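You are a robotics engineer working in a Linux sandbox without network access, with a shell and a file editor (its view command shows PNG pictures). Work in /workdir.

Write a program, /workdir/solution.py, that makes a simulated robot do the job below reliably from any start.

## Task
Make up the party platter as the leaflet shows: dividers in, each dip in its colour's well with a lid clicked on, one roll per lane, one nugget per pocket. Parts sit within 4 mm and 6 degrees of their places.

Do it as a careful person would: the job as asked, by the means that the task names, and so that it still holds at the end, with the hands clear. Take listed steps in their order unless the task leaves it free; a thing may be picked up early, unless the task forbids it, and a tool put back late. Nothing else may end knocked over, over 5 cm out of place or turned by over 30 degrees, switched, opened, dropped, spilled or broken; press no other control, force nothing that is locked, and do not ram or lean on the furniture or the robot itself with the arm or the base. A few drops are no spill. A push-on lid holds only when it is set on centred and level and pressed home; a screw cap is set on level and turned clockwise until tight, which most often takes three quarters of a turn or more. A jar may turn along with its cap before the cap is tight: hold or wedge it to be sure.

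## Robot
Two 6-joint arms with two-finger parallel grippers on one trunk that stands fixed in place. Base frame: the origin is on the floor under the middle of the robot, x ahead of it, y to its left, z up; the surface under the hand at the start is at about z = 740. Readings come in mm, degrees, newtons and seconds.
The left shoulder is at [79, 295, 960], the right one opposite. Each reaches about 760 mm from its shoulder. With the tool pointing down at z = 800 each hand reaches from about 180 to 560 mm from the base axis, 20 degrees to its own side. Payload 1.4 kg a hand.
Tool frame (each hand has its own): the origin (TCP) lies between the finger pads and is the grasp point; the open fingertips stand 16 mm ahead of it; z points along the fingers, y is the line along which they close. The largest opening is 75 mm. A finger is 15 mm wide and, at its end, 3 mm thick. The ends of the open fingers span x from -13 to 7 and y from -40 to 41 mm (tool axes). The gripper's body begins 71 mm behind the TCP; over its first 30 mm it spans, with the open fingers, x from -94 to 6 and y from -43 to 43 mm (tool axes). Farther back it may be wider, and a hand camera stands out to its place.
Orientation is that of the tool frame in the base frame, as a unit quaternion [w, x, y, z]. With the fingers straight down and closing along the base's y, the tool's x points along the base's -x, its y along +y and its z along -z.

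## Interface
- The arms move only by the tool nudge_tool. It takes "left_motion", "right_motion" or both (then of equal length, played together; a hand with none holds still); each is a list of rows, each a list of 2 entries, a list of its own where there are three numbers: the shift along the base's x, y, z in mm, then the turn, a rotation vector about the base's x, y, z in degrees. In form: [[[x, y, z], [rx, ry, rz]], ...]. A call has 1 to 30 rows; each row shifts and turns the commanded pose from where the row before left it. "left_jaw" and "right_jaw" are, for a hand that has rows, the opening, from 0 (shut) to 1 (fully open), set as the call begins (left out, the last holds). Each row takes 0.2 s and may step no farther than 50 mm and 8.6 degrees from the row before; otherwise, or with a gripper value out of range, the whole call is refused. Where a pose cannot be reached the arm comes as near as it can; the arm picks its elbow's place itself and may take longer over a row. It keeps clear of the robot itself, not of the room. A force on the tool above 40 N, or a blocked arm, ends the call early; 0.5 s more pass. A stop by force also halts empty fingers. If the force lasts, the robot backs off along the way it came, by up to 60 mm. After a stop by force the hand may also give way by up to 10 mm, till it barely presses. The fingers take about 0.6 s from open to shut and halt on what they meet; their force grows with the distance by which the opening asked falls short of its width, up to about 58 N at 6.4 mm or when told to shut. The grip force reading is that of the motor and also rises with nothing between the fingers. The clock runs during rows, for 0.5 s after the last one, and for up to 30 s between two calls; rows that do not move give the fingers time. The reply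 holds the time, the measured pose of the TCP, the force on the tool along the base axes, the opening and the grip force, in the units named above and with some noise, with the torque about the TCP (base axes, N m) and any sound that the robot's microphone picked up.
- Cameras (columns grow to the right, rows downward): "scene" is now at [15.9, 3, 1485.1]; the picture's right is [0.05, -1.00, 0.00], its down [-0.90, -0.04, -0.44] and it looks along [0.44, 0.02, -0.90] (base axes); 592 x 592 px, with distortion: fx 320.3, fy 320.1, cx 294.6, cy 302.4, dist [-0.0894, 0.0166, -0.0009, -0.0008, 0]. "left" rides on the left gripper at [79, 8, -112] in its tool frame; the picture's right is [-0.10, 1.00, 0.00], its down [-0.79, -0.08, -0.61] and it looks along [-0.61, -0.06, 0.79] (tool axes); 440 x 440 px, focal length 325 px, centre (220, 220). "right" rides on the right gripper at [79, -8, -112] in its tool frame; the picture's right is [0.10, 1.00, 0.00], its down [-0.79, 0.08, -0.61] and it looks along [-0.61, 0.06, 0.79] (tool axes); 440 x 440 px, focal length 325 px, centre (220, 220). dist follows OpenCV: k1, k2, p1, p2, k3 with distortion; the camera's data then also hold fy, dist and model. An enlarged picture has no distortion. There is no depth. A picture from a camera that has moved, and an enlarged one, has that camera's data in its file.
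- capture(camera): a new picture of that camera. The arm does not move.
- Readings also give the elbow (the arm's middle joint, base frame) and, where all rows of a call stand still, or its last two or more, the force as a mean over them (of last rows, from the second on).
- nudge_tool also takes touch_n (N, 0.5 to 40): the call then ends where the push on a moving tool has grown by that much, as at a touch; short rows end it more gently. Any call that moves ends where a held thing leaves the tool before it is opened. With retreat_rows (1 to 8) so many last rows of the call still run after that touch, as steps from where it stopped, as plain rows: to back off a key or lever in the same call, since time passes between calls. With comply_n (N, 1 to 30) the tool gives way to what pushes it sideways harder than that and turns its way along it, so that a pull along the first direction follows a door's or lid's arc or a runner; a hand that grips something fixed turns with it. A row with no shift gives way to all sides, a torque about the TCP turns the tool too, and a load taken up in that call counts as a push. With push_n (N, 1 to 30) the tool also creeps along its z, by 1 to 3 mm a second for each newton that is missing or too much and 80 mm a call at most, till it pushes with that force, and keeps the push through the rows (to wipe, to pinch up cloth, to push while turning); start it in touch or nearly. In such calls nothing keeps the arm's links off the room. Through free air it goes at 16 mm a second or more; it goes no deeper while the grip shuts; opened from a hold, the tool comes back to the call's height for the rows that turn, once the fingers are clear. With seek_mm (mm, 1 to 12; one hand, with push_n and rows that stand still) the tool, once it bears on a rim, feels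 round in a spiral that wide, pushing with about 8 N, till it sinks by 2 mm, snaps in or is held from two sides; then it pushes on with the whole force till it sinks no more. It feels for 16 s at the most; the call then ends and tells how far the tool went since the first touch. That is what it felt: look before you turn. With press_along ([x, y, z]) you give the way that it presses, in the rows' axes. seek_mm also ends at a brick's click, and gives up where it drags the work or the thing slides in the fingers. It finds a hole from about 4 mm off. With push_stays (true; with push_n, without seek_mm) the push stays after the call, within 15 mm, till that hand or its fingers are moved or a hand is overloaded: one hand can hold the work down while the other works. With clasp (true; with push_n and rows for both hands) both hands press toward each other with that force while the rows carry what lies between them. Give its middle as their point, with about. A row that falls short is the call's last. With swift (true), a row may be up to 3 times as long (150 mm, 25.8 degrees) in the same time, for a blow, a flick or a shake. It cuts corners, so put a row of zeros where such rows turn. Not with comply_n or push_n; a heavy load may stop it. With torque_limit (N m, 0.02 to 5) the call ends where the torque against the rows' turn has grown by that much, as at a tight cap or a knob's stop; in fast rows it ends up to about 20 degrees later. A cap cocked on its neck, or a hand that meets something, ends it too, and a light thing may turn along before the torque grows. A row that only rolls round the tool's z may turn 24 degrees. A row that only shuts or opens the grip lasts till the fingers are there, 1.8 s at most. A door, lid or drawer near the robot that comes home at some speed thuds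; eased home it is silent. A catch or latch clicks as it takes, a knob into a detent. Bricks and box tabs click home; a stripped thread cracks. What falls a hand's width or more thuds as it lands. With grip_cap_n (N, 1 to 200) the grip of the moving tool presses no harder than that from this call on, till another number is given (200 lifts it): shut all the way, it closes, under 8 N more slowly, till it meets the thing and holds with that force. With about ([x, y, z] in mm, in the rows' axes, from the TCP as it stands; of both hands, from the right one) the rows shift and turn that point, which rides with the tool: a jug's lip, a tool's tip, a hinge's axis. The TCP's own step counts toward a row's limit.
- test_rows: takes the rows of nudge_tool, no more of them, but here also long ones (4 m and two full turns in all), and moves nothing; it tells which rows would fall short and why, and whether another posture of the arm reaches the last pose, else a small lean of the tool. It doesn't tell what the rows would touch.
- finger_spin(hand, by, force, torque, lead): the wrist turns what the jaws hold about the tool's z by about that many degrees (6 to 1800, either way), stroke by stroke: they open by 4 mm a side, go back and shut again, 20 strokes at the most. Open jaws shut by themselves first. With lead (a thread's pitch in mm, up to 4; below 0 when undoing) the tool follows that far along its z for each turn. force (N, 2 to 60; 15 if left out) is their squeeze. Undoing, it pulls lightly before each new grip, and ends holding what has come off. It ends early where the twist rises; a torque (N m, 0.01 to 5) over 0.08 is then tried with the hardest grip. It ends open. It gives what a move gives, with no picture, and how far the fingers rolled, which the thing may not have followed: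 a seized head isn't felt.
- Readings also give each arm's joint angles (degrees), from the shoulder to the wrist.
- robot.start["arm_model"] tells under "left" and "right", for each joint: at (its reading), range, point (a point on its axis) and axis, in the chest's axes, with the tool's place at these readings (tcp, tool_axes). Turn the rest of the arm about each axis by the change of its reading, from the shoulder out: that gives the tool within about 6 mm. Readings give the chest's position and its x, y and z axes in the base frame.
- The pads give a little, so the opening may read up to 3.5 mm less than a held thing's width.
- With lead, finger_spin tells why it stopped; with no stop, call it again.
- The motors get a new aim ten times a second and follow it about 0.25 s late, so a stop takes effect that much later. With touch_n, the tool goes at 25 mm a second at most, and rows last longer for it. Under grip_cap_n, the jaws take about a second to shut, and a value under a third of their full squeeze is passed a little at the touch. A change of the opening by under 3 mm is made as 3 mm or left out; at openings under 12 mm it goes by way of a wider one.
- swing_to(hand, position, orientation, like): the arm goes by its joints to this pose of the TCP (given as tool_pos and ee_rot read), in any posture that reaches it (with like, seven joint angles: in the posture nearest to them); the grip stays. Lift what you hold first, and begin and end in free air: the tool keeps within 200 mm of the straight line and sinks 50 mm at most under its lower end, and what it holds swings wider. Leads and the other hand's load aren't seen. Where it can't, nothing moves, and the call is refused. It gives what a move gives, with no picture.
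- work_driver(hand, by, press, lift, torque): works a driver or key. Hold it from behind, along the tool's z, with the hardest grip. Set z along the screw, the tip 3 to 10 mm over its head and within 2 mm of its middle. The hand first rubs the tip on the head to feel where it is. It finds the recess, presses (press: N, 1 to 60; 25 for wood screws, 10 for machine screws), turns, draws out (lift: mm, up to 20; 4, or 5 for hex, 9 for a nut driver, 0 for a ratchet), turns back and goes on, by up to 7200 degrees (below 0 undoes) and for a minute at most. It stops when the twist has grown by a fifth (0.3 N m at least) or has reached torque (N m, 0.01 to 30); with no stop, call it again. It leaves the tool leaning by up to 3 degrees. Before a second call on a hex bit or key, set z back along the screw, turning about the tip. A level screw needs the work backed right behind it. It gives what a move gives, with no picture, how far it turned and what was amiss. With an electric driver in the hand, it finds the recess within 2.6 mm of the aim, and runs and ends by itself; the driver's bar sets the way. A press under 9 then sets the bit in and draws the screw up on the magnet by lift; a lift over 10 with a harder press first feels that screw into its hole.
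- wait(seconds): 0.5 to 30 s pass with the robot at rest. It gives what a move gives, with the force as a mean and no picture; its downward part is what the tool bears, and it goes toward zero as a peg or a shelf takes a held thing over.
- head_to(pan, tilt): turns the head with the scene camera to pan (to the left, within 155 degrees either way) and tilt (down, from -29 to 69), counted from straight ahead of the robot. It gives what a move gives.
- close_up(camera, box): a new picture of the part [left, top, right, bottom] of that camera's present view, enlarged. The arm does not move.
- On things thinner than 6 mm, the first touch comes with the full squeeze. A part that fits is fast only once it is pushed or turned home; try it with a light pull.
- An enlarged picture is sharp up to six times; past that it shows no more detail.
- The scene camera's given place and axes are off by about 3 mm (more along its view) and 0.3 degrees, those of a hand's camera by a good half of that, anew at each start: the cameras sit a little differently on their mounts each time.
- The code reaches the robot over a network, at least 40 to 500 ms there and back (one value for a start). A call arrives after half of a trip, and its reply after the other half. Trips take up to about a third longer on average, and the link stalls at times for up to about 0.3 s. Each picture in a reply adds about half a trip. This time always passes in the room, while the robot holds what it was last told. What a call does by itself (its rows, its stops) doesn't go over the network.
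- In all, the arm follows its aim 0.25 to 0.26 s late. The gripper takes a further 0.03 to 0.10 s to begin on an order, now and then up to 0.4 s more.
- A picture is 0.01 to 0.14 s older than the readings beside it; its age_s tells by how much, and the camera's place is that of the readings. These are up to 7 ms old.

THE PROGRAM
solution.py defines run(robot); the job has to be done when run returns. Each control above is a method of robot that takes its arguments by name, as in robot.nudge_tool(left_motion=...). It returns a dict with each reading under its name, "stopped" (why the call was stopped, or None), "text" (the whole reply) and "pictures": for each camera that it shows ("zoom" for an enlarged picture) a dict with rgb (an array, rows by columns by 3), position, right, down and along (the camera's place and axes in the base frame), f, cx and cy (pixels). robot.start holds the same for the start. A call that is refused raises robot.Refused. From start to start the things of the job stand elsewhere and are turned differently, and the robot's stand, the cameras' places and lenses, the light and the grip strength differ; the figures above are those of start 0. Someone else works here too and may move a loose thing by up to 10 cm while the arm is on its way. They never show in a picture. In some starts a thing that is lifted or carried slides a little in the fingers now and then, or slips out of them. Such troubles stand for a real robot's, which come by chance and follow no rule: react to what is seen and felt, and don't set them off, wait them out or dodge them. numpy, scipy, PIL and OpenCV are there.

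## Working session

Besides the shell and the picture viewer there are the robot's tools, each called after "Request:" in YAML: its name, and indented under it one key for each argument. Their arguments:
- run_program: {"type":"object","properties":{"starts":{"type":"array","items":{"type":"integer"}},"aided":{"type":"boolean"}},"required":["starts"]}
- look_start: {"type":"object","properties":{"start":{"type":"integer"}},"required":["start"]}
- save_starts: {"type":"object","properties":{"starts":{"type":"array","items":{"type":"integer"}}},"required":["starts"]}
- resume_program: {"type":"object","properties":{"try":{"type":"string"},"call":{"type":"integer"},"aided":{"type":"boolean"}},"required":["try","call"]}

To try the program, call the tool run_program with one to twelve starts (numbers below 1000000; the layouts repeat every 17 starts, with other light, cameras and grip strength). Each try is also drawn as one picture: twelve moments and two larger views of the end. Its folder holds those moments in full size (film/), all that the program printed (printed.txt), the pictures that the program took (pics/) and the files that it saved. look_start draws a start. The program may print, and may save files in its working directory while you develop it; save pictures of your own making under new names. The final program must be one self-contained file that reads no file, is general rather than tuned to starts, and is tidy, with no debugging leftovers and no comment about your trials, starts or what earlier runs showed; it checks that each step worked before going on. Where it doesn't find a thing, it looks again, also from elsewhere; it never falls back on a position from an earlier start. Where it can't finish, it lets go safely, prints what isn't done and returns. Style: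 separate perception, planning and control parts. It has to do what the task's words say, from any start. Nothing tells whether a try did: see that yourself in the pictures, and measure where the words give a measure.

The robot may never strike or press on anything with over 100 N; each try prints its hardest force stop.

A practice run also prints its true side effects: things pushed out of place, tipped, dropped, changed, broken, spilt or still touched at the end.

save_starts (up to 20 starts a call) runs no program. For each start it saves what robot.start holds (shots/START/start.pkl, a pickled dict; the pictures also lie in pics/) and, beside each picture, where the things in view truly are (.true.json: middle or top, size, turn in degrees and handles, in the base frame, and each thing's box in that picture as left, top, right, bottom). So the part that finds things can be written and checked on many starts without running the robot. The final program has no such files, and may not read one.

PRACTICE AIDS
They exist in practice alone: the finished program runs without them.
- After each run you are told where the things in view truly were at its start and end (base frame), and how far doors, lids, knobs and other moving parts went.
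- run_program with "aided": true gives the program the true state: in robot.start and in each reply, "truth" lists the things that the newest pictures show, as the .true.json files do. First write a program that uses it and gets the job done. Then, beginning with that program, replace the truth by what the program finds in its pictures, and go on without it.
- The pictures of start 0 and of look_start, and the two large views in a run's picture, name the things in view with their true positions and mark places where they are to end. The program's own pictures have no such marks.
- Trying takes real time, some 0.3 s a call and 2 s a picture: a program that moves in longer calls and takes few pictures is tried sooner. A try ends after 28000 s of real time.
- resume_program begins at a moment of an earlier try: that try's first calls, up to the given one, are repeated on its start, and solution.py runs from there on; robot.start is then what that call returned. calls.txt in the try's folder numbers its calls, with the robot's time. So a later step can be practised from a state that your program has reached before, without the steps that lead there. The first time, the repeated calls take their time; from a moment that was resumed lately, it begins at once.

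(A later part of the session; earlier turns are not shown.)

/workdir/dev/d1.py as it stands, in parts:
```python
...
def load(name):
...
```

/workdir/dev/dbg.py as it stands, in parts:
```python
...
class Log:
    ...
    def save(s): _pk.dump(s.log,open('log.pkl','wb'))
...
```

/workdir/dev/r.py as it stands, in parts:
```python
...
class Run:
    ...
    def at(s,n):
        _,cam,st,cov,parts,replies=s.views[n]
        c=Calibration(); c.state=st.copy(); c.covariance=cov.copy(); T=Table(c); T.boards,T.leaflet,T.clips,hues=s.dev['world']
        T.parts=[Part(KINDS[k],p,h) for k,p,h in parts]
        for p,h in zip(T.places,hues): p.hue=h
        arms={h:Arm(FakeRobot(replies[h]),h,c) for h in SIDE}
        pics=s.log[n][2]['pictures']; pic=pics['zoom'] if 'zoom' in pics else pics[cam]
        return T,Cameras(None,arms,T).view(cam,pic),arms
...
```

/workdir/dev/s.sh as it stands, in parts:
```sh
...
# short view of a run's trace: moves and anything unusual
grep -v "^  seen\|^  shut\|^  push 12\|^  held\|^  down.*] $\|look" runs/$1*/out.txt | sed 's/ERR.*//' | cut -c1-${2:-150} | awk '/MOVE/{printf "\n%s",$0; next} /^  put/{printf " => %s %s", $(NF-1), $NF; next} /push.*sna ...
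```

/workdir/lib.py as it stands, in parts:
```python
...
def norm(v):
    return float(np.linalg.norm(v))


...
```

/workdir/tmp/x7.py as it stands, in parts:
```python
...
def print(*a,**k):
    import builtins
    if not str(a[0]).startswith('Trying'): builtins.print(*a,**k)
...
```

Request:
run_program:
  starts: [170,172,174,177,178,183,184]
  aided: true

```text
start 170: the program ran to its end; ended at 364 s after 173 calls; force stops 0; side effects: none; picture: runs/048_start170/film.png
truly, at the start (base frame, mm): party platter middle [350.0, -16.0, 755.0], turned -90.0 degrees; platter divider middle [345.0, -393.0, 767.0], turned -90.0 degrees; platter divider middle [345.0, -439.0, 767.0], turned -90.0 degrees; golden spring roll middle [178.0, 400.0, 760.0], turned 90.0 degrees; golden spring roll middle [239.0, 393.0, 760.0], turned 90.0 degrees; golden spring roll middle [316.0, 351.0, 760.0], turned -89.0 degrees; golden spring roll middle [374.0, 357.0, 760.0], turned -93.0 degrees; golden spring roll middle [432.0, 351.0, 760.0], turned -88.0 degrees; golden spring roll middle [490.0, 357.0, 760.0], turned -91.0 degrees; golden nugget middle [217.0, 282.0, 759.0], turned -3.0 degrees; golden nugget middle [254.0, 195.0, 759.0], turned -100.0 degrees; golden nugget middle [316.0, 220.0, 759.0], turned 92.0 degrees; golden nugget middle [374.0, 228.0, 759.0], turned -87.0 degrees; golden nugget middle [626.0, 237.0, 751.0], turned -133.0 degrees; golden nugget middle [490.0, 228.0, 759.0], turned -94.0 degrees; chilli dip cup middle [335.0, -239.0, 764.0], turned -90.0 degrees
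truly, at the end (base frame, mm): party platter middle [350.0, -16.0, 755.0], turned -90.0 degrees; platter divider middle [345.0, -393.0, 767.0], turned -90.0 degrees; platter divider middle [345.0, -439.0, 767.0], turned -90.0 degrees; golden spring roll middle [178.0, 400.0, 760.0], turned 90.0 degrees; golden spring roll middle [408.0, 90.0, 758.0], turned 90.0 degrees; golden spring roll middle [369.0, 89.0, 758.0], turned -90.0 degrees; golden spring roll middle [290.0, 90.0, 758.0], turned -89.0 degrees; golden spring roll middle [330.0, 89.0, 758.0], turned -90.0 degrees; golden spring roll middle [448.0, 90.0, 758.0], turned -89.0 degrees; golden nugget middle [217.0, 282.0, 759.0], turned -3.0 degrees; golden nugget middle [254.0, 195.0, 759.0], turned -100.0 degrees; golden nugget middle [316.0, 220.0, 759.0], turned 92.0 degrees; golden nugget middle [374.0, 228.0, 759.0], turned -87.0 degrees; golden nugget middle [626.0, 237.0, 751.0], turned -133.0 degrees; golden nugget middle [490.0, 228.0, 759.0], turned -94.0 degrees; chilli dip cup middle [335.0, -239.0, 764.0], turned -90.0 degrees
rolls [[0.8, 0.7], [0.6, 0.3], [1.1, 0.4], [1.2, 0.5], [0.8, 0.8], None]

start 172: the program ran to its end; ended at 464 s after 209 calls; force stops 0; side effects: none; picture: runs/048_start172/film.png
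truly, at the start (base frame, mm): party platter middle [350.0, 34.0, 755.0], turned -90.0 degrees; platter divider middle [345.0, -343.0, 767.0], turned -90.0 degrees; platter divider middle [345.0, -389.0, 767.0], turned -90.0 degrees; golden spring roll middle [200.0, 401.0, 760.0], turned -87.0 degrees; golden spring roll middle [258.0, 407.0, 760.0], turned -92.0 degrees; golden spring roll middle [316.0, 401.0, 760.0], turned -89.0 degrees; golden spring roll middle [374.0, 407.0, 760.0], turned -93.0 degrees; golden spring roll middle [434.0, 466.0, 760.0], turned -78.0 degrees; golden spring roll middle [494.0, 471.0, 760.0], turned -86.0 degrees; golden nugget middle [200.0, 270.0, 759.0], turned -85.0 degrees; golden nugget middle [258.0, 278.0, 759.0], turned -96.0 degrees; golden nugget middle [316.0, 270.0, 759.0], turned 92.0 degrees; golden nugget middle [374.0, 278.0, 759.0], turned -87.0 degrees; golden nugget middle [462.0, 269.0, 759.0], turned 19.0 degrees; golden nugget middle [628.0, 313.0, 751.0], turned 85.0 degrees; chilli dip cup middle [335.0, -189.0, 764.0], turned -90.0 degrees
truly, at the end (base frame, mm): party platter middle [350.0, 34.0, 755.0], turned -90.0 degrees; platter divider middle [345.0, -343.0, 767.0], turned -90.0 degrees; platter divider middle [345.0, -389.0, 767.0], turned -90.0 degrees; golden spring roll middle [252.0, 138.0, 758.0], turned -91.0 degrees; golden spring roll middle [409.0, 140.0, 758.0], turned -90.0 degrees; golden spring roll middle [446.0, 141.0, 758.0], turned -90.0 degrees; golden spring roll middle [370.0, 140.0, 758.0], turned -90.0 degrees; golden spring roll middle [289.0, 140.0, 758.0], turned -90.0 degrees; golden spring roll middle [329.0, 139.0, 758.0], turned -90.0 degrees; golden nugget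 middle [200.0, 270.0, 759.0], turned -85.0 degrees; golden nugget middle [258.0, 278.0, 759.0], turned -96.0 degrees; golden nugget middle [316.0, 270.0, 759.0], turned 92.0 degrees; golden nugget middle [374.0, 278.0, 759.0], turned -87.0 degrees; golden nugget middle [462.0, 269.0, 759.0], turned 19.0 degrees; golden nugget middle [628.0, 313.0, 751.0], turned 85.0 degrees; chilli dip cup middle [335.0, -189.0, 764.0], turned -90.0 degrees
rolls [[1.7, 0.5], [0.2, 2.5], [1.0, 0.9], [1.4, 0.1], [1.3, 0.5], [2.1, 0.5]]

start 174: the program ran to its end; ended at 570 s after 270 calls; force stops 0; side effects: none; picture: runs/048_start174/film.png
truly, at the start (base frame, mm): party platter middle [317.0, 20.0, 755.0], turned -88.0 degrees; platter divider middle [339.0, -377.0, 767.0], turned -89.0 degrees; platter divider middle [340.0, -423.0, 767.0], turned -89.0 degrees; golden spring roll middle [189.0, 436.0, 760.0], turned -85.0 degrees; golden spring roll middle [247.0, 444.0, 760.0], turned -90.0 degrees; golden spring roll middle [305.0, 440.0, 760.0], turned -87.0 degrees; golden spring roll middle [363.0, 447.0, 760.0], turned -91.0 degrees; golden spring roll middle [421.0, 443.0, 760.0], turned -86.0 degrees; golden spring roll middle [531.0, 478.0, 756.0], turned 137.0 degrees; golden nugget middle [193.0, 305.0, 759.0], turned -83.0 degrees; golden nugget middle [251.0, 315.0, 759.0], turned -94.0 degrees; golden nugget middle [309.0, 309.0, 759.0], turned 94.0 degrees; golden nugget middle [367.0, 318.0, 759.0], turned -85.0 degrees; golden nugget middle [425.0, 312.0, 759.0], turned 88.0 degrees; golden nugget middle [479.0, 354.0, 759.0], turned 97.0 degrees; chilli dip cup middle [326.0, -224.0, 764.0], turned -89.0 degrees
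truly, at the end (base frame, mm): party platter middle [317.0, 20.0, 755.0], turned -88.0 degrees; platter divider middle [339.0, -377.0, 767.0], turned -89.0 degrees; platter divider middle [340.0, -423.0, 767.0], turned -89.0 degrees; golden spring roll middle [255.0, 123.0, 758.0], turned -87.0 degrees; golden spring roll middle [293.0, 125.0, 758.0], turned -88.0 degrees; golden spring roll middle [372.0, 127.0, 758.0], turned -87.0 degrees; golden spring roll middle [330.0, 127.0, 758.0], turned -88.0 degrees; golden spring roll middle [410.0, 130.0, 758.0], turned -88.0 degrees; golden spring roll middle [214.0, 123.0, 758.0], turned -89.0 degrees; golden nugget middle [193.0, 305.0, 759.0], turned -83.0 degrees; golden nugget middle [251.0, 315.0, 759.0], turned -94.0 degrees; golden nugget middle [309.0, 309.0, 759.0], turned 94.0 degrees; golden nugget middle [367.0, 318.0, 759.0], turned -85.0 degrees; golden nugget middle [425.0, 312.0, 759.0], turned 88.0 degrees; golden nugget middle [479.0, 354.0, 759.0], turned 97.0 degrees; chilli dip cup middle [326.0, -224.0, 764.0], turned -89.0 degrees
rolls [[0.9, 2.1], [1.4, 0.6], [1.6, 2.9], [0.5, 3.8], [1.3, 1.0], [0.8, 3.0]]

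start 177: the program ran to its end; ended at 497 s after 232 calls; force stops 0; side effects: none; picture: runs/048_start177/film.png
truly, at the start (base frame, mm): party platter middle [463.0, -53.0, 755.0], turned -91.0 degrees; platter divider middle [445.0, -443.0, 767.0], turned -90.0 degrees; platter divider middle [445.0, -489.0, 767.0], turned -90.0 degrees; golden spring roll middle [293.0, 340.0, 760.0], turned -88.0 degrees; golden spring roll middle [351.0, 346.0, 760.0], turned -93.0 degrees; golden spring roll middle [409.0, 339.0, 760.0], turned -90.0 degrees; golden spring roll middle [467.0, 344.0, 760.0], turned -94.0 degrees; golden spring roll middle [539.0, 376.0, 760.0], turned 96.0 degrees; golden spring roll middle [627.0, 333.0, 758.0], turned 151.0 degrees; golden nugget middle [292.0, 209.0, 759.0], turned -86.0 degrees; golden nugget middle [350.0, 217.0, 759.0], turned -97.0 degrees; golden nugget middle [408.0, 208.0, 759.0], turned 91.0 degrees; golden nugget middle [468.0, 200.0, 759.0], turned 89.0 degrees; golden nugget middle [524.0, 207.0, 759.0], turned 85.0 degrees; golden nugget middle [598.0, 230.0, 759.0], turned 11.0 degrees; chilli dip cup middle [435.0, -289.0, 764.0], turned -90.0 degrees
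truly, at the end (base frame, mm): party platter middle [462.0, -53.0, 755.0], turned -91.0 degrees; platter divider middle [445.0, -443.0, 767.0], turned -90.0 degrees; platter divider middle [445.0, -489.0, 767.0], turned -90.0 degrees; golden spring roll middle [444.0, 51.0, 758.0], turned -91.0 degrees; golden spring roll middle [565.0, 52.0, 758.0], turned -92.0 degrees; golden spring roll middle [524.0, 52.0, 758.0], turned -92.0 degrees; golden spring roll middle [486.0, 51.0, 758.0], turned -91.0 degrees; golden spring roll middle [405.0, 54.0, 758.0], turned 89.0 degrees; golden spring roll middle [366.0, 54.0, 758.0], turned 91.0 degrees; golden nugget middle [292.0, 209.0, 759.0], turned -86.0 degrees; golden nugget middle [350.0, 217.0, 759.0], turned -97.0 degrees; golden nugget middle [408.0, 208.0, 759.0], turned 91.0 degrees; golden nugget middle [468.0, 200.0, 759.0], turned 89.0 degrees; golden nugget middle [524.0, 207.0, 759.0], turned 85.0 degrees; golden nugget middle [598.0, 230.0, 759.0], turned 11.0 degrees; chilli dip cup middle [435.0, -289.0, 764.0], turned -90.0 degrees
rolls [[1.9, 0.4], [1.0, 1.1], [1.4, 0.2], [2.1, 0.8], [0.9, 1.0], [1.7, 0.8]]

start 178: the program ran to its end; ended at 646 s after 290 calls; force stops 0; side effects: party roll5 broken; picture: runs/048_start178/film.png
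truly, at the start (base frame, mm): party platter middle [400.0, 34.0, 755.0], turned -90.0 degrees; platter divider middle [395.0, -343.0, 767.0], turned -90.0 degrees; platter divider middle [395.0, -389.0, 767.0], turned -90.0 degrees; golden spring roll middle [250.0, 401.0, 760.0], turned -87.0 degrees; golden spring roll middle [308.0, 407.0, 760.0], turned -92.0 degrees; golden spring roll middle [366.0, 401.0, 760.0], turned -89.0 degrees; golden spring roll middle [375.0, 492.0, 753.0], turned 0.0 degrees; golden spring roll middle [493.0, 469.0, 760.0], turned 85.0 degrees; golden spring roll middle [582.0, 425.0, 753.0], turned -90.0 degrees; golden nugget middle [250.0, 270.0, 759.0], turned -85.0 degrees; golden nugget middle [308.0, 278.0, 759.0], turned -96.0 degrees; golden nugget middle [366.0, 270.0, 759.0], turned 92.0 degrees; golden nugget middle [429.0, 381.0, 759.0], turned 159.0 degrees; golden nugget middle [633.0, 299.0, 751.0], turned -97.0 degrees; golden nugget middle [562.0, 306.0, 759.0], turned 83.0 degrees; chilli dip cup middle [385.0, -189.0, 764.0], turned -90.0 degrees
truly, at the end (base frame, mm): party platter middle [400.0, 34.0, 755.0], turned -90.0 degrees; platter divider middle [395.0, -343.0, 767.0], turned -90.0 degrees; platter divider middle [395.0, -389.0, 767.0], turned -90.0 degrees; golden spring roll middle [457.0, 141.0, 758.0], turned -89.0 degrees; golden spring roll middle [417.0, 141.0, 758.0], turned -90.0 degrees; golden spring roll middle [497.0, 142.0, 758.0], turned -89.0 degrees; golden spring roll middle [340.0, 139.0, 758.0], turned -91.0 degrees; golden spring roll middle [380.0, 138.0, 758.0], turned 90.0 degrees; golden spring roll middle [300.0, 142.0, 756.0], turned -91.0 degrees; golden nugget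 middle [250.0, 270.0, 759.0], turned -85.0 degrees; golden nugget middle [308.0, 278.0, 759.0], turned -96.0 degrees; golden nugget middle [366.0, 270.0, 759.0], turned 92.0 degrees; golden nugget middle [429.0, 381.0, 759.0], turned 159.0 degrees; golden nugget middle [633.0, 299.0, 751.0], turned -97.0 degrees; golden nugget middle [562.0, 306.0, 759.0], turned 83.0 degrees; chilli dip cup middle [385.0, -189.0, 764.0], turned -90.0 degrees
rolls [[1.6, 1.8], [1.5, 1.2], [2.0, 1.5], [2.6, 1.4], [1.6, 0.6], [2.5, 4.2]]

start 183: the program ran to its end; ended at 482 s after 199 calls; force stops 0; side effects: none; picture: runs/048_start183/film.png
truly, at the start (base frame, mm): party platter middle [417.0, 22.0, 755.0], turned -89.0 degrees; platter divider middle [394.0, -362.0, 767.0], turned -90.0 degrees; platter divider middle [394.0, -408.0, 767.0], turned -90.0 degrees; golden spring roll middle [225.0, 450.0, 760.0], turned -84.0 degrees; golden spring roll middle [291.0, 421.0, 760.0], turned -91.0 degrees; golden spring roll middle [349.0, 416.0, 760.0], turned -88.0 degrees; golden spring roll middle [407.0, 423.0, 760.0], turned -92.0 degrees; golden spring roll middle [465.0, 418.0, 760.0], turned -87.0 degrees; golden spring roll middle [570.0, 486.0, 752.0], turned 106.0 degrees; golden nugget middle [217.0, 322.0, 759.0], turned 99.0 degrees; golden nugget middle [289.0, 271.0, 759.0], turned 15.0 degrees; golden nugget middle [351.0, 285.0, 759.0], turned 93.0 degrees; golden nugget middle [409.0, 294.0, 759.0], turned -86.0 degrees; golden nugget middle [600.0, 341.0, 751.0], turned 116.0 degrees; golden nugget middle [526.0, 388.0, 759.0], turned -91.0 degrees; chilli dip cup middle [383.0, -208.0, 764.0], turned -90.0 degrees
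truly, at the end (base frame, mm): party platter middle [417.0, 22.0, 755.0], turned -89.0 degrees; platter divider middle [394.0, -362.0, 767.0], turned -90.0 degrees; platter divider middle [394.0, -408.0, 767.0], turned -90.0 degrees; golden spring roll middle [356.0, 128.0, 758.0], turned -89.0 degrees; golden spring roll middle [436.0, 127.0, 758.0], turned -90.0 degrees; golden spring roll middle [515.0, 128.0, 758.0], turned -89.0 degrees; golden spring roll middle [394.0, 128.0, 758.0], turned -89.0 degrees; golden spring roll middle [474.0, 130.0, 758.0], turned -89.0 degrees; golden spring roll middle [315.0, 127.0, 758.0], turned 91.0 degrees; golden nugget middle [217.0, 322.0, 759.0], turned 99.0 degrees; golden nugget middle [289.0, 271.0, 759.0], turned 15.0 degrees; golden nugget middle [351.0, 285.0, 759.0], turned 93.0 degrees; golden nugget middle [409.0, 294.0, 759.0], turned -86.0 degrees; golden nugget middle [600.0, 341.0, 751.0], turned 116.0 degrees; golden nugget middle [526.0, 388.0, 759.0], turned -91.0 degrees; chilli dip cup middle [383.0, -208.0, 764.0], turned -90.0 degrees
rolls [[1.8, 1.4], [0.9, 0.1], [2.1, 0.8], [1.4, 2.0], [0.5, 0.9], [0.8, 1.6]]

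start 184: the program ran to its end; ended at 474 s after 217 calls; force stops 0; side effects: none; picture: runs/048_start184/film.png
truly, at the start (base frame, mm): party platter middle [352.0, 107.0, 755.0], turned -85.0 degrees; platter divider middle [345.0, -293.0, 767.0], turned -90.0 degrees; platter divider middle [345.0, -339.0, 767.0], turned -90.0 degrees; golden spring roll middle [192.0, 492.0, 760.0], turned -85.0 degrees; golden spring roll middle [250.0, 500.0, 760.0], turned -90.0 degrees; golden spring roll middle [308.0, 495.0, 760.0], turned -87.0 degrees; golden spring roll middle [366.0, 503.0, 760.0], turned -91.0 degrees; golden spring roll middle [424.0, 499.0, 760.0], turned -86.0 degrees; golden spring roll middle [482.0, 506.0, 760.0], turned -89.0 degrees; golden nugget middle [178.0, 354.0, 759.0], turned -97.0 degrees; golden nugget middle [254.0, 371.0, 759.0], turned -94.0 degrees; golden nugget middle [312.0, 365.0, 759.0], turned 94.0 degrees; golden nugget middle [370.0, 374.0, 759.0], turned -85.0 degrees; golden nugget middle [428.0, 342.0, 759.0], turned -101.0 degrees; golden nugget middle [579.0, 420.0, 751.0], turned 125.0 degrees; chilli dip cup middle [352.0, -155.0, 764.0], turned 84.0 degrees
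truly, at the end (base frame, mm): party platter middle [352.0, 108.0, 755.0], turned -85.0 degrees; platter divider middle [345.0, -293.0, 767.0], turned -90.0 degrees; platter divider middle [345.0, -339.0, 767.0], turned -90.0 degrees; golden spring roll middle [442.0, 221.0, 758.0], turned -86.0 degrees; golden spring roll middle [324.0, 210.0, 758.0], turned -86.0 degrees; golden spring roll middle [364.0, 215.0, 758.0], turned -86.0 degrees; golden spring roll middle [286.0, 207.0, 758.0], turned -86.0 degrees; golden spring roll middle [404.0, 219.0, 758.0], turned -86.0 degrees; golden spring roll middle [246.0, 205.0, 758.0], turned -86.0 degrees; golden nugget middle [178.0, 354.0, 759.0], turned -97.0 degrees; golden nugget middle [254.0, 371.0, 759.0], turned -94.0 degrees; golden nugget middle [312.0, 365.0, 759.0], turned 94.0 degrees; golden nugget middle [370.0, 374.0, 759.0], turned -85.0 degrees; golden nugget middle [428.0, 342.0, 759.0], turned -101.0 degrees; golden nugget middle [579.0, 420.0, 751.0], turned 125.0 degrees; chilli dip cup middle [352.0, -155.0, 764.0], turned 84.0 degrees
rolls [[1.2, 2.6], [2.1, 0.5], [1.8, 2.3], [1.6, 2.8], [1.9, 2.4], [1.9, 2.0]]
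```

```bash
cd /workdir && for s in 170 172 174 177 178 183 184; do echo == $s; grep -E "MOVE|shut|SETBACK" runs/048_start$s/out.txt | sed 's/the commanded.*//' | awk '/shut/{printf " [%s %s]",$2,$3;next}{printf "\n%s",$0}' | cut -c1-190; echo; done
```

```text
== 170

#34 t83 MOVE l roll(489,355)->(447,89) c1.1 y180 t0 l0 a15 g28/44/33 [22.6 6.7]
#59 t133 MOVE l roll(238,391)->(408,88) c1.1 y180 t0 l0 a-14 g28/44/33 [26.0 1.7] [25.6 2.3] [25.2 2.4]
#88 t199 MOVE l roll(315,349)->(369,89) c1.1 y180 t0 l0 a15 g28/44/33 [23.4 5.0]
#112 t248 MOVE l roll(431,349)->(329,89) c1.1 y180 t0 l0 a15 g28/44/33 [23.6 5.0]
#137 t299 MOVE l roll(373,355)->(289,89) c1.1 y180 t0 l0 a15 g28/44/33 [23.6 5.3]
#161 t347 MOVE l roll(175,400)->(211,400)* c11.2 y180 t0 l-51 a0 g0/0/0
#163 SETBACK no roll is found that can be put in (121, 125)
#167 SETBACK no roll is found that can be put in (121, 125)
#170 SETBACK no roll is found that can be put in (121, 125)

== 172

#32 t40 MOVE l roll(317,399)->(451,139) c1.1 y180 t0 l0 a-14 g28/44/33 [26.2 1.8] [25.9 1.7] [25.6 2.1]
#61 t140 MOVE l roll(259,405)->(411,139) c1.1 y0 t0 l0 a14 g28/44/33 [25.9 1.9] [25.6 2.0] [25.3 2.7]
#90 t205 MOVE l roll(375,405)->(371,139) c1.1 y180 t0 l0 a-14 g28/44/33 [25.9 2.1] [25.6 2.2] [23.0 6.2]
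#120 t271 MOVE l roll(495,469)->(331,139) c0.8 y180 t0 l0 a15 g28/44/37 [25.6 2.0] [25.3 2.4] [23.4 5.0]
#148 t335 MOVE l roll(435,464)->(292,138) c1.1 y180 t0 l0 a15 g28/44/33 [25.9 1.8] [25.6 1.9] [23.0 6.2]
#176 t398 MOVE l roll(200,398)->(252,138) c2.4 y0 t-20 l0 a33 g28/44/33
#179 t409 MOVE l roll(199,398)->(252,138) c2.9 y0 t-20 l0 a34 g28/44/33 [22.7 6.2]

== 174

#34 t82 MOVE l roll(423,443)->(413,130) c1.1 y180 t0 l0 a-14 g28/44/33 [25.7 1.8] [23.2 6.1]
#60 t135 MOVE l roll(307,439)->(373,128) c1.2 y180 t0 l0 a-14 g28/44/33 [23.5 5.4]
#84 t182 MOVE l roll(365,447)->(334,127) c1.3 y180 t-10 l0 a-32 g28/44/33 [26.1 2.3] [23.4 5.6]
#110 t236 MOVE l roll(332,123)->(333,127) c2.5 y180 t0 l0 a-30 g28/38/33 [23.8 4.5]
#134 t278 MOVE l roll(249,443)->(294,125) c2.1 y180 t-10 l6 a-32 g28/43/33 [25.4 2.7] [24.3 3.9]
#160 t331 MOVE l roll(188,433)->(254,124) c2.5 y0 t-20 l0 a33 g28/44/33 [25.9 2.2] [23.3 5.7]
#188 t391 MOVE l roll(532,475)->(213,122) c2.8 y180 t30 l0 a35 g28/44/33
#191 t401 MOVE l roll(531,479)->(213,122) c5.5 y0 t-20 l-12 a35 g28/43/33 [25.7 2.2] [24.5 2.8]
#220 t474 MOVE l roll(212,118)->(213,122) c6.0 y0 t0 l0 a14 g28/35/33
#231 SETBACK the fingers do not get down beside the roll (116, 125)
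#236 t503 MOVE l roll(213,118)->(214,122) c5.7 y0 t0 l0 a14 g28/35/33
#238 t511 MOVE l roll(212,118)->(214,122) c6.8 y0 t-10 l-6 a17 g28/34/33 [26.0 2.1] [25.4 2.0] [23.5 5.4]

== 177

#33 t40 MOVE l roll(354,344)->(566,49) c2.7 y0 t-20 l-6 a34 g28/43/33 [25.6 2.4] [25.2 2.9] [22.9 7.0]
#63 t141 MOVE l roll(406,336)->(525,50) c1.3 y0 t-10 l0 a32 g28/44/37 [26.1 2.0] [25.7 1.7] [25.4 1.7]
#91 t203 MOVE l roll(527,53)->(525,50) c2.9 y0 t-10 l0 a32 g28/38/37 [25.7 1.6] [25.6 1.8] [23.6 4.5]
#123 t263 MOVE l roll(466,343)->(486,51) c1.3 y180 t10 l0 a32 g28/44/33 [24.3 3.8]
#149 t320 MOVE l roll(290,338)->(446,52) c0.8 y180 t0 l0 a15 g28/44/37 [23.4 4.8]
#174 t374 MOVE l roll(541,373)->(407,52) c1.4 y180 t0 l0 a15 g28/44/33 [23.6 5.7]
#198 t424 MOVE l roll(628,331)->(368,53) c3.2 y180 t40 l0 a38 g28/44/33 [26.3 1.5] [25.7 2.1] [25.4 2.5]

== 178

#32 t40 MOVE l roll(368,399)->(500,139) c1.1 y180 t0 l0 a-14 g28/44/33 [26.1 1.1] [26.1 2.5] [25.7 1.7]
#61 t144 MOVE l roll(251,399)->(460,138) c1.1 y180 t0 l0 a-14 g28/44/33 [24.6 3.8]
#87 t201 MOVE l roll(309,405)->(421,138) c1.1 y180 t0 l0 a-14 g28/44/33 [26.1 2.1] [23.4 5.0]
#114 t258 MOVE l roll(493,466)->(381,139) c2.1 y0 t0 l-6 a14 g28/43/33 [26.1 2.4] [25.7 2.2] [24.6 3.4]
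#143 t329 MOVE l roll(376,489)->(376,514)* c22.7 y0 t0 l-8 a0 g0/0/0
#160 t369 MOVE l roll(374,509)->(341,138) c1.8 y0 t0 l0 a-15 g28/44/33 [26.1 1.9] [25.7 2.0] [25.4 2.0]
#188 t435 MOVE l roll(582,422)->(607,422)* c28.2 y180 t0 l16 a0 g0/0/0
#205 t474 MOVE l roll(600,421)->(302,138) c2.5 y180 t0 l6 a-14 g28/43/33 [23.4 1.6]
#231 t536 MOVE l roll(299,140)->(302,138) c5.8 y180 t-10 l0 a-32 g28/35/33 [21.8 4.9]
#258 t587 MOVE l roll(302,132)->(302,139) c5.6 y180 t0 l0 a-14 g28/35/33 [22.2 4.4]

== 183

#32 t44 MOVE l roll(353,414)->(516,128) c1.1 y0 t0 l0 a14 g28/44/33 [24.6 3.1]
#57 t141 MOVE l roll(469,415)->(475,128) c1.1 y180 t0 l0 a15 g28/44/33 [24.4 3.7]
#82 t200 MOVE l roll(289,421)->(436,128) c1.2 y0 t0 l0 a14 g28/44/33 [23.5 5.3]
#107 t261 MOVE l roll(407,421)->(396,127) c0.9 y180 t0 l0 a-14 g28/44/37 [26.0 1.5] [25.8 1.5] [24.4 3.7]
#136 t331 MOVE l roll(225,450)->(357,126) c1.6 y0 t-10 l0 a31 g28/44/33 [25.2 2.9] [25.8 2.1] [25.5 2.5]
#165 t403 MOVE l roll(572,483)->(317,126) c5.0 y180 t0 l12 a30 g28/43/33 [26.0 1.8] [24.9 3.2]

== 184

#53 t128 MOVE l roll(192,493)->(442,222) c1.1 y0 t0 l0 a14 g28/44/33 [23.4 5.9]
#78 t187 MOVE l roll(425,499)->(402,219) c1.0 y0 t-10 l0 a32 g28/44/37 [25.8 2.0] [24.6 3.2]
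#104 t240 MOVE l roll(309,495)->(363,215) c0.8 y0 t0 l0 a14 g28/44/37 [23.4 4.8]
#129 t288 MOVE l roll(251,500)->(323,212) c0.8 y0 t0 l0 a14 g28/44/37 [26.1 1.7] [25.5 1.8] [25.2 2.6]
#157 t346 MOVE l roll(367,503)->(284,208) c1.2 y0 t0 l0 a14 g28/44/33 [25.8 2.4] [25.5 2.2] [23.1 6.0]
#186 t406 MOVE l roll(482,506)->(245,205) c1.3 y180 t0 l0 a-14 g28/44/33 [22.8 6.2]
```

```bash
cd /workdir && sed -n '/#143 t329/,$p' runs/048_start178/out.txt | cut -c1-200; cat > dev/t24.py <<'E'
from r import *
R=Run(sys.argv[1]); a,b=int(sys.argv[2]),int(sys.argv[3]); xy=np.array(eval(sys.argv[4]))
for n in range(a,b):
    name,k,o=R.log[n]
    if not isinstance(o,dict): continue
    tr=[(t['centre'],t['yaw'],t['tilt']) for t in o.get('truth',[]) if 'roll' in t['name'] and norm(np.array(t['centre'][:2])-xy)<60]
    print(n,name,{x:y for x,y in k.items() if 'motion' not in x},o.get('left_tool_pos'),o.get('left_contact_force'),o.get('left_finger_gap'),o.get('left_finger_force'),tr if name!='nudge_tool' else '')
E
cd dev; python3 t24.py 048_start178 186 222 "(590,422)" | cut -c1-220
```

```text
#143 t329 MOVE l roll(376,489)->(376,514)* c22.7 y0 t0 l-8 a0 g0/0/0
  seen #146 [-2.3  1.8 -0.5  0.0  0.2 -0.2] (120, 126) ERR [-1.2 -0.5 -1.6] yaw -0 tilt 23
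  down #154 8 miss [ 1.1 -1.4 -0.4 -0.1 -0.1  0.2] 
#160 survey [2, 3, 3, 6, 6]
#160 t369 MOVE l roll(374,509)->(341,138) c1.8 y0 t0 l0 a-15 g28/44/33
  seen #162 [-1.0  1.4  0.5 14.0  0.3 -0.7] (110, 120) ERR [-0.4  0.2 -0.8] yaw -0 tilt 2
  down #170 8 miss [ 0.7  0.7  0.9  0.1 -0.2  0.2] 
  shut 26.1 1.9
  shut 25.7 2.0
  shut 25.4 2.0
  held #178 [-0.5  1.7  0.1 -0.1  0.5 -1.1] ('roll', 46, 46) platter (142, 149) ERR [ 1.8 -0.2  1.4] yaw 1 tilt 2
  down #185 7 miss [-0.1 -0.1  0.2  0.0 -0.0 -0.1] 
  put #188 (109, 118) [-0.9 -1.8  0.0] [ 2.1  0.8] ERR [ 0.8 -1.9 -0.5] yaw 0 tilt 0
#188 t435 MOVE l roll(582,422)->(607,422)* c28.2 y180 t0 l16 a0 g0/0/0
  seen #190 [ 1.3  3.9  0.8 -0.3  0.1  0.5] (121, 125) ERR [ 1.9  1.4 -0.6] yaw 0 tilt 30
  down #199 9 miss [-1.0  0.0  0.7 -0.1  0.2 -0.1] 
#205 survey [2, 3, 3, 6, 6]
#205 t474 MOVE l roll(600,421)->(302,138) c2.5 y180 t0 l6 a-14 g28/43/33
  seen #207 [ 1.5  0.3  0.1 -0.2  0.0  0.1] (121, 128) ERR [ 1.9 -1.9 -1.4] yaw 0 tilt 34
  down #215 8 miss [-1.0  0.2 -1.3 -0.0  0.3 -0.0] 
  shut 23.4 1.6
  held #220 [-0.2  0.9 -0.7  0.0 -0.6 -0.4] ('roll', 72, 73) platter (171, 179) ERR [ 0.0 -2.3  0.8] yaw 1 tilt 31
  down #228 8 miss [ 0.3 -0.4  3.5 -0.0 -0.1  0.1] 
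  put #231 (97, 127) [-2.4  1.6 -0.1] [ 2.9  4.3] ERR [ 0.9  0.5  1.4] yaw -0 tilt 7
#231 t536 MOVE l roll(299,140)->(302,138) c5.8 y180 t-10 l0 a-32 g28/35/33
  seen #233 [ 0.3 -1.7  0.0  1.2  0.1  0.4] (100, 113) ERR [ 1.3 -1.1  1.4] yaw 0 tilt 7
  down #243 8 miss [ 0.0 -0.3  0.5 -0.0  0.0 -0.3] 
  shut 21.8 4.9
  held #247 [ 6.0  0.7  0.5 -0.0  0.0 -0.2] ('roll', 66, 73) platter (136, 140) ERR [ 1.5  4.1  1.9] yaw 0 tilt 7
  down #255 8 miss [-0.4 -0.7  0.7  0.0 -0.1 -0.1] 
  put #258 (101, 116) [ 0.1 -6.3 -0.0] [ 6.3  1.5] ERR [ 1.3 -2.3  1.5] yaw 0 tilt 7
#258 t587 MOVE l roll(302,132)->(302,139) c5.6 y180 t0 l0 a-14 g28/35/33
  seen #260 [-0.2  2.1 -0.1 -2.4  0.1 -0.1] (90, 113) ERR [ 1.1 -0.2  1.4] yaw -0 tilt 7
  down #270 8 miss [ 0.4 -0.5 -0.4 -0.1 -0.2  0.2] 
  shut 22.2 4.4
  held #274 [-1.6  1.3 -0.3  0.1  0.3 -1.4] ('roll', 75, 78) platter (161, 170) ERR [ 1.6 -2.4  1.4] yaw 1 tilt 8
  down #281 7 miss [-0.5 -0.0  0.5  0.0 -0.0 -0.0] 
  tips up #283 [-0.1  0.3  4.7]
  put #286 (110, 130) [-1.3  3.0 -0.1] [ 3.3  3.6] ERR [ 1.0  0.1  1.4] yaw -0 tilt 7
#290 survey [2, 3, 3, 6, 6]
real 283 s
186 nudge_tool {'left_jaw': 0.45199999999999996} [337.8, 143.9, 773.9] [-0.2, 0.3, 0.5] 33.5 0.1 
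187 nudge_tool {} [337.3, 144.9, 826.8] [0.2, -0.2, -0.9] 33.5 0.0 
188 capture {'camera': 'left'} None None None None [([582.0, 425.0, 753.0], -90.0, 30)]
189 nudge_tool {'left_jaw': 0.0} [561.7, 429.0, 838.6] [-3.5, -0.3, -0.1] 0.0 0.5 
190 capture {'camera': 'left'} None None None None [([582.0, 425.0, 753.0], -90.0, 30)]
191 nudge_tool {} [564.8, 429.3, 811.8] [0.4, -0.3, 0.5] 0.0 0.1 
192 nudge_tool {} [561.8, 429.5, 801.9] [-1.4, 0.0, 0.4] 0.0 1.1 
193 nudge_tool {} [561.2, 429.9, 798.4] [-1.6, -1.1, 0.9] 0.0 0.7 
194 nudge_tool {} [564.6, 430.8, 798.4] [-2.7, 0.1, -0.6] 0.0 0.5 
195 nudge_tool {} [562.7, 430.6, 795.0] [1.2, -0.2, -0.5] 0.0 1.1 
196 nudge_tool {} [564.6, 430.2, 791.3] [0.4, 0.6, 0.4] 0.0 0.6 
197 nudge_tool {} [563.3, 430.4, 786.3] [0.4, 0.4, 1.3] 0.0 1.1 
198 nudge_tool {} [562.6, 429.7, 781.0] [0.3, -0.7, 0.0] 0.0 0.8 
199 nudge_tool {} [562.5, 430.4, 779.0] [-2.1, -0.5, -0.7] 0.0 0.2 
200 nudge_tool {} [587.4, 427.8, 769.6] [-4.1, 0.1, -0.6] 0.0 0.5 
201 nudge_tool {} [585.0, 426.3, 827.4] [0.0, 0.0, -1.5] 0.0 0.8 
202 nudge_tool {} [269.3, 462.4, 1045.7] [0.6, 1.2, 1.6] 0.0 1.1 
203 close_up {'camera': 'scene', 'box': [214, 231, 376, 394]} None None None None [([600.0, 424.0, 753.0], -90.0, 34)]
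204 close_up {'camera': 'scene', 'box': [38, 178, 266, 406]} None None None None [([600.0, 424.0, 753.0], -90.0, 34)]
205 close_up {'camera': 'scene', 'box': [351, 221, 560, 431]} None None None None [([600.0, 424.0, 753.0], -90.0, 34)]
206 nudge_tool {'left_jaw': 0.5845922910461195} [594.9, 410.2, 830.5] [-3.9, -0.3, -0.5] 43.7 0.0 
207 capture {'camera': 'left'} None None None None [([600.0, 424.0, 753.0], -90.0, 34)]
208 nudge_tool {} [598.0, 409.9, 803.4] [-1.0, 0.3, 1.1] 43.7 0.1 
209 nudge_tool {} [599.1, 409.4, 796.0] [-4.3, -1.2, -0.1] 43.7 0.1 
210 nudge_tool {} [599.3, 412.0, 791.4] [8.7, 0.6, 0.7] 43.7 0.0 
211 nudge_tool {} [599.8, 409.1, 790.2] [-1.9, -0.1, 0.6] 43.7 0.1 
212 nudge_tool {} [601.7, 409.7, 783.2] [-6.8, -1.8, 0.7] 43.7 0.0 
213 nudge_tool {} [601.9, 410.7, 781.8] [-0.6, 0.0, 0.5] 43.7 0.1 
214 nudge_tool {} [600.3, 410.0, 773.3] [-1.7, -0.8, 0.4] 43.7 0.0 
215 nudge_tool {} [601.2, 410.5, 769.3] [-6.1, -1.1, 1.2] 43.7 0.1 
216 nudge_tool {'grip_cap_n': 2.5, 'left_jaw': 0.0} [599.8, 410.3, 765.4] [-2.4, 0.0, -0.4] 23.4 1.6 
217 nudge_tool {} [594.1, 409.7, 823.7] [-0.3, -0.5, -1.5] 23.4 1.3 
218 nudge_tool {} [406.2, 137.4, 838.1] [2.1, -1.8, -0.6] 23.4 2.2 
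219 nudge_tool {} [292.5, 111.8, 827.7] [1.0, -0.6, 0.0] 23.4 2.0 
220 capture {'camera': 'left'} None None None None []
221 nudge_tool {} [292.8, 111.1, 798.7] [2.9, -2.8, -1.7] 16.8 17.0 
```

```bash
cd /workdir/dev; cat > t25.py <<'E'
from r import *
from PIL import Image
R=Run('048_start178'); ims=[]
for n in (162,178,190,207,220,231):
    T,v,arms=R.at(n); ims.append(cv2.resize(v.rgb[:330,70:370],None,fx=2,fy=2,interpolation=cv2.INTER_CUBIC).clip(0,255).astype(np.uint8))
Image.fromarray(np.vstack([np.hstack(ims[:3]),np.hstack(ims[3:])])).save('/workdir/tmp/a.png')
E
python3 t25.py; python3 t24.py 048_start178 221 232 "(300,140)" | cut -c1-220
```

```text
221 nudge_tool {} [292.8, 111.1, 798.7] [2.9, -2.8, -1.7] 16.8 17.0 
222 nudge_tool {} [294.5, 110.2, 792.8] [-1.3, 0.1, 1.4] 16.0 6.0 
223 nudge_tool {} [294.8, 110.0, 788.8] [-0.6, -0.1, 1.4] 15.6 6.5 
224 nudge_tool {} [295.0, 110.7, 785.8] [-1.0, -0.6, 0.7] 16.0 5.3 
225 nudge_tool {} [295.7, 109.9, 780.4] [-0.8, -0.5, 1.8] 16.0 6.0 
226 nudge_tool {} [296.0, 109.4, 777.4] [-1.6, -1.0, 3.6] 16.0 5.7 
227 nudge_tool {} [296.1, 109.5, 777.2] [-0.3, -0.3, 4.1] 16.0 5.4 
228 nudge_tool {} [296.2, 109.8, 776.8] [-1.6, -0.4, 7.9] 16.0 6.0 
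229 nudge_tool {'left_jaw': 0.4499256243794529} [297.3, 109.5, 774.5] [-0.4, -0.1, 6.5] 33.9 0.0 
230 nudge_tool {} [289.0, 115.0, 818.9] [-0.5, 0.0, -1.5] 33.9 0.1 
231 capture {'camera': 'left'} None None None None [([340.0, 139.0, 758.0], -91.0, 0), ([299.0, 140.0, 756.0], -87.0, 7)]
```

View /workdir/tmp/a.png

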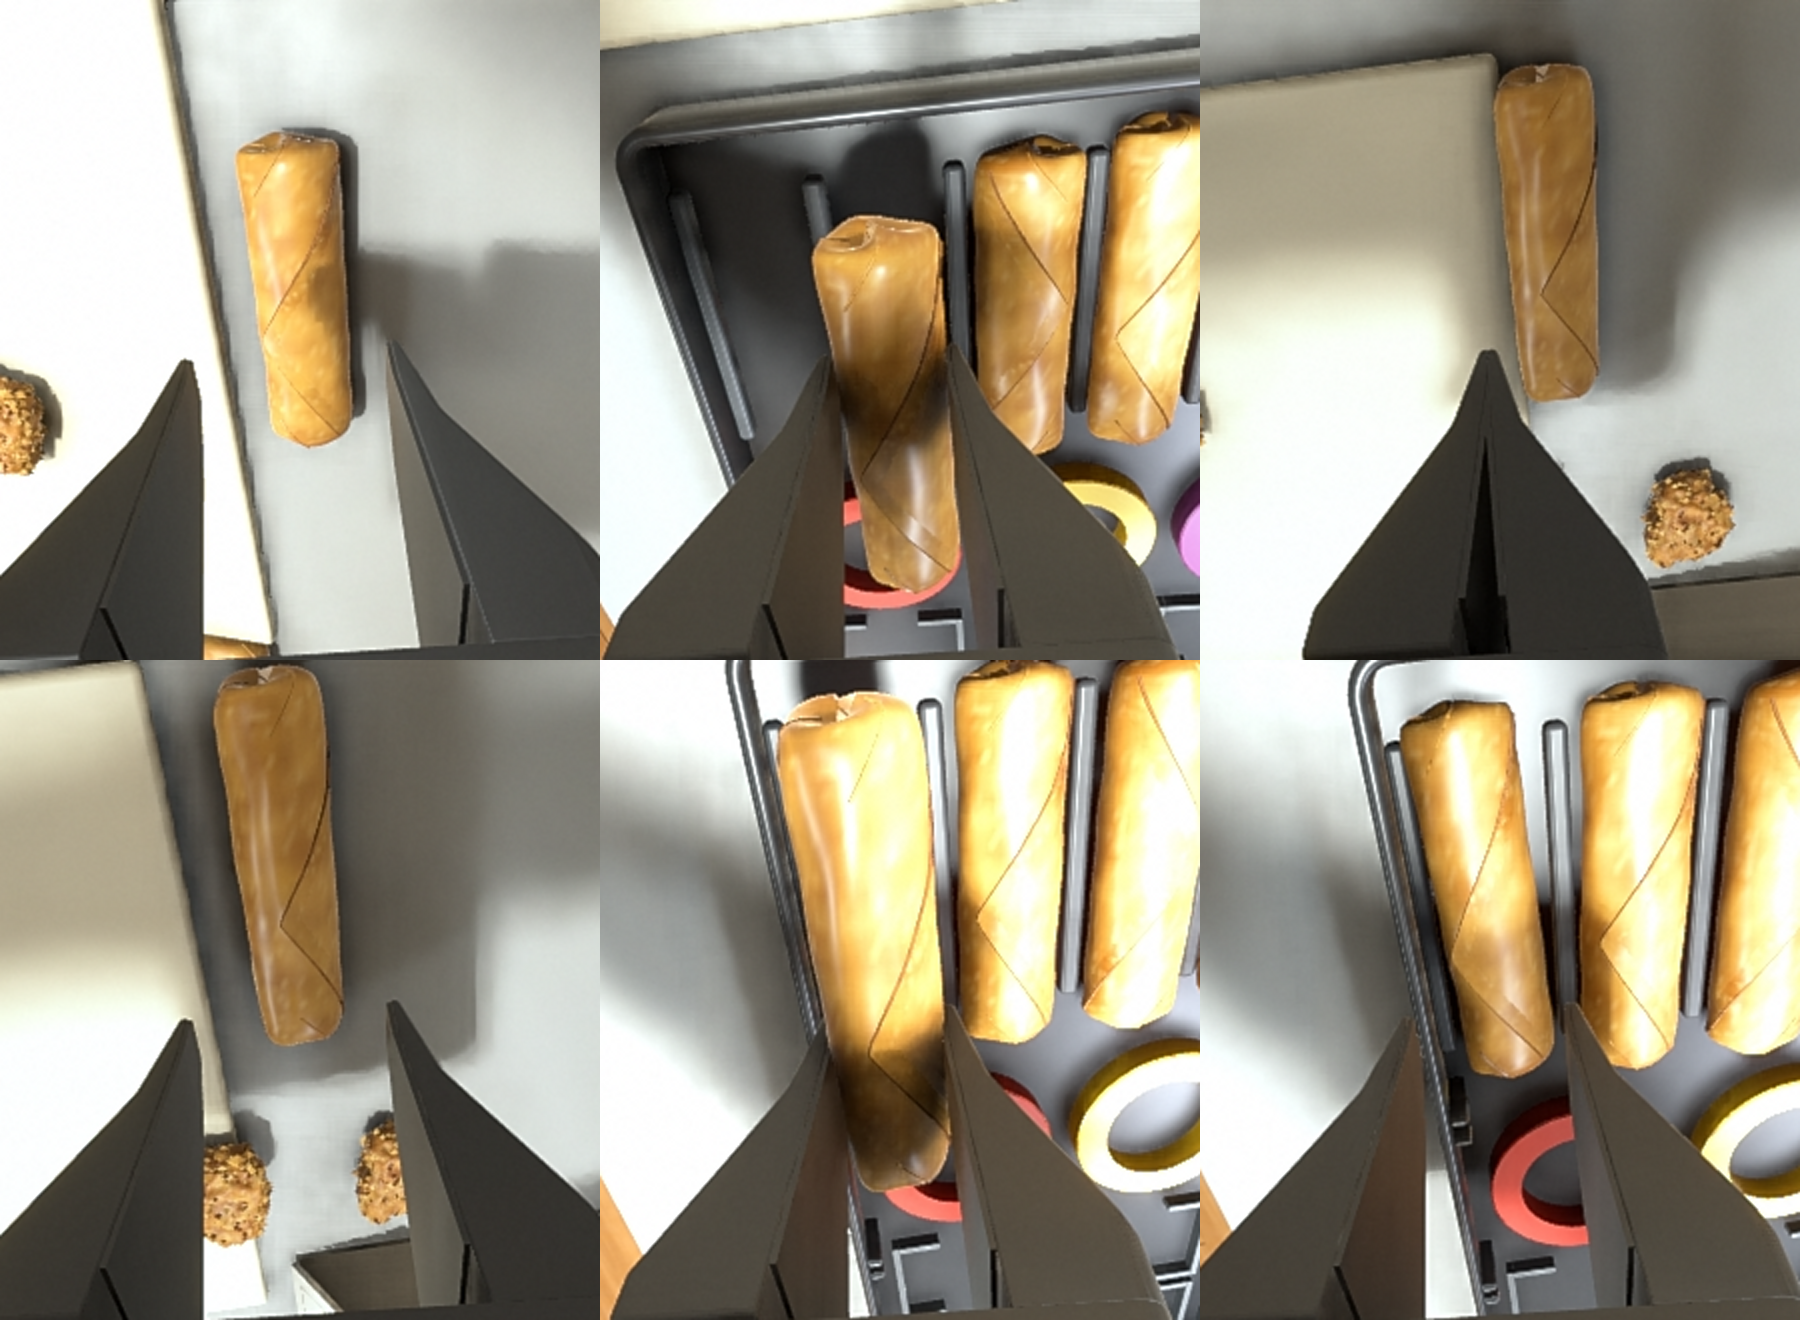

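```bash
cd /workdir && cat > dev/t26.py <<'E'
import glob,sys,pickle,numpy as np,collections,os
n=0
for d in sorted(glob.glob('/workdir/runs/03[3-9]*')+glob.glob('/workdir/runs/04[48]*')):
    if not os.path.exists(d+'/log.pkl'): continue
    try: L=pickle.load(open(d+'/log.pkl','rb'))
    except Exception: continue
    for i,(name,k,o) in enumerate(L):
        if not isinstance(o,dict): continue
        if name=='nudge_tool' and 0<k.get('grip_cap_n',0)<=4:
            h='left' if 'left_motion' in k else 'right'; seq=[(o[h+'_finger_gap'],o[h+'_finger_force'])]
            for nm,kk,oo in L[i+1:]:
                if h+'_jaw' in kk: break
                if nm=='nudge_tool' and isinstance(oo,dict): seq.append((oo[h+'_finger_gap'],oo[h+'_finger_force']))
            s=np.array(seq); n+=len(s)>1
            if np.ptp(s[:,0])>1.2 or s[0,0]+s[0,1]/1.1<26.2: print(d[-12:],i,k['grip_cap_n'],' '.join('%.1f/%.1f'%tuple(x) for x in s[:14]))
print(n)
E
python3 dev/t26.py
```

```text
/033_start39 445 1.6 25.5/1.4 0.0/4.5 0.0/4.0 0.0/4.2 0.0/3.7
/033_start51 575 1.6 25.9/1.5 26.1/1.9 25.9/1.3 25.9/1.4 25.9/1.5 25.9/1.3 25.9/0.9 25.9/1.4 21.8/3.9 21.6/3.6 21.8/4.1 21.8/5.3 21.6/3.7 21.6/3.8
/034_start58 487 1.6 25.6/2.0 0.0/44.6 0.0/44.3 0.0/44.4 0.0/44.6
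/034_start58 508 1.6 25.6/2.5 25.4/2.0 25.4/1.3 25.4/1.1 25.2/1.1 25.2/1.0 0.4/0.1 0.4/0.0 0.4/0.1 0.4/0.0 0.4/0.2 0.4/0.1 0.4/0.0 0.4/0.0
/034_start58 538 1.6 25.8/1.3 0.0/5.6 0.0/5.9 0.0/5.0 0.0/6.0
/034_start58 558 1.6 26.2/1.5 0.0/0.1 0.0/0.0 0.0/0.0 0.0/0.1 0.0/0.1 0.0/0.1 0.0/0.0
/034_start59 484 1.6 22.1/1.0 0.0/0.0 0.0/0.2 0.0/0.0 0.0/0.1
/034_start59 539 1.6 19.8/4.4
/034_start59 556 1.6 22.1/1.7 22.1/1.9 22.1/1.1 22.1/1.8 22.1/1.7 22.1/1.7 22.1/1.1 22.1/1.7 22.1/1.2 22.1/1.7
/034_start59 583 1.6 15.6/1.6
/034_start59 601 1.6 0.0/17.4
/034_start59 619 1.6 25.1/1.9 11.8/0.1 0.0/0.1 0.0/0.0
/034_start59 637 1.6 22.2/0.4 0.1/0.0 0.1/0.0 0.1/0.0 0.1/0.0
/034_start59 656 1.6 22.3/0.9 0.0/31.6 0.0/31.7 0.0/31.8 0.0/31.3
/034_start59 699 1.6 26.4/1.2 0.0/26.5 0.0/25.9 0.0/26.5 0.0/26.3
/035_start65 485 2.5 17.3/5.3
/035_start65 506 2.5 18.6/5.0
/035_start65 557 2.5 20.2/2.4 20.2/1.9 20.2/2.4 20.2/1.7 20.2/2.0 20.2/2.2 20.2/1.9 20.2/1.6 20.2/2.1 20.2/1.5 20.2/2.0
/035_start76 477 2.5 22.3/2.5 22.3/2.7 22.3/2.2 22.3/2.1 22.3/2.3 22.3/2.4 22.3/2.1 22.3/2.2 22.3/2.3 22.3/2.4 22.3/2.1
/036_start25 109 2.5 26.2/2.0 26.2/1.8 26.2/1.9 26.2/1.6 26.2/1.3 26.2/1.5 26.2/1.8 26.2/1.9 26.2/2.1 22.6/6.3
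/036_start76 63 2.5 22.0/1.6 22.0/1.9 22.0/1.9 22.0/2.1 22.0/2.0 22.0/2.0 22.0/2.2 22.0/1.7 22.0/2.3 22.0/1.6 22.0/1.7 22.0/2.5
s/036_start8 66 2.5 24.0/1.5 24.0/1.9 24.0/1.3 24.0/1.7 24.0/1.6 24.0/2.0 24.0/1.4 24.0/1.6 24.0/1.5 24.0/2.1 24.0/1.9
/037_start42 63 2.5 22.6/1.7 22.6/2.3 22.6/1.4 22.6/1.4 22.6/1.6 22.6/1.7 22.6/1.8 22.6/2.2 22.6/2.1 22.6/1.7
038_start144 506 2.5 23.4/2.7 23.4/1.4 23.4/2.0 23.4/1.8 23.4/1.9 23.4/1.8 23.4/2.1 23.4/2.3 23.4/1.8 23.4/1.7 23.4/1.5 23.4/1.7 23.4/2.1 23.4/1.8
/038_start90 407 2.5 25.9/2.4 25.9/1.6 0.0/45.9 0.0/46.5 0.0/46.4
/038_start90 430 2.5 23.0/2.0 23.0/1.5 23.0/1.8 23.0/1.5 23.0/1.7 23.0/1.5 23.0/1.2 23.0/1.8 23.0/1.5 23.0/2.0
/038_start98 407 2.5 26.2/1.5 26.2/2.0 0.0/31.5 0.0/31.8 0.0/31.8
039_start161 380 2.5 26.0/1.7 26.0/1.2 0.8/0.0 0.8/0.1 0.8/0.1
044_start200 460 2.5 25.3/1.8 25.1/1.2 25.3/2.7 7.6/0.1 0.0/0.0 0.0/0.1
044_start208 473 2.5 25.7/2.2 6.8/0.0 0.0/2.0 0.0/2.3
048_start178 216 2.5 23.4/1.6 23.4/1.3 23.4/2.2 23.4/2.0 16.8/17.0 16.0/6.0 15.6/6.5 16.0/5.3 16.0/6.0 16.0/5.7 16.0/5.4 16.0/6.0
478
```

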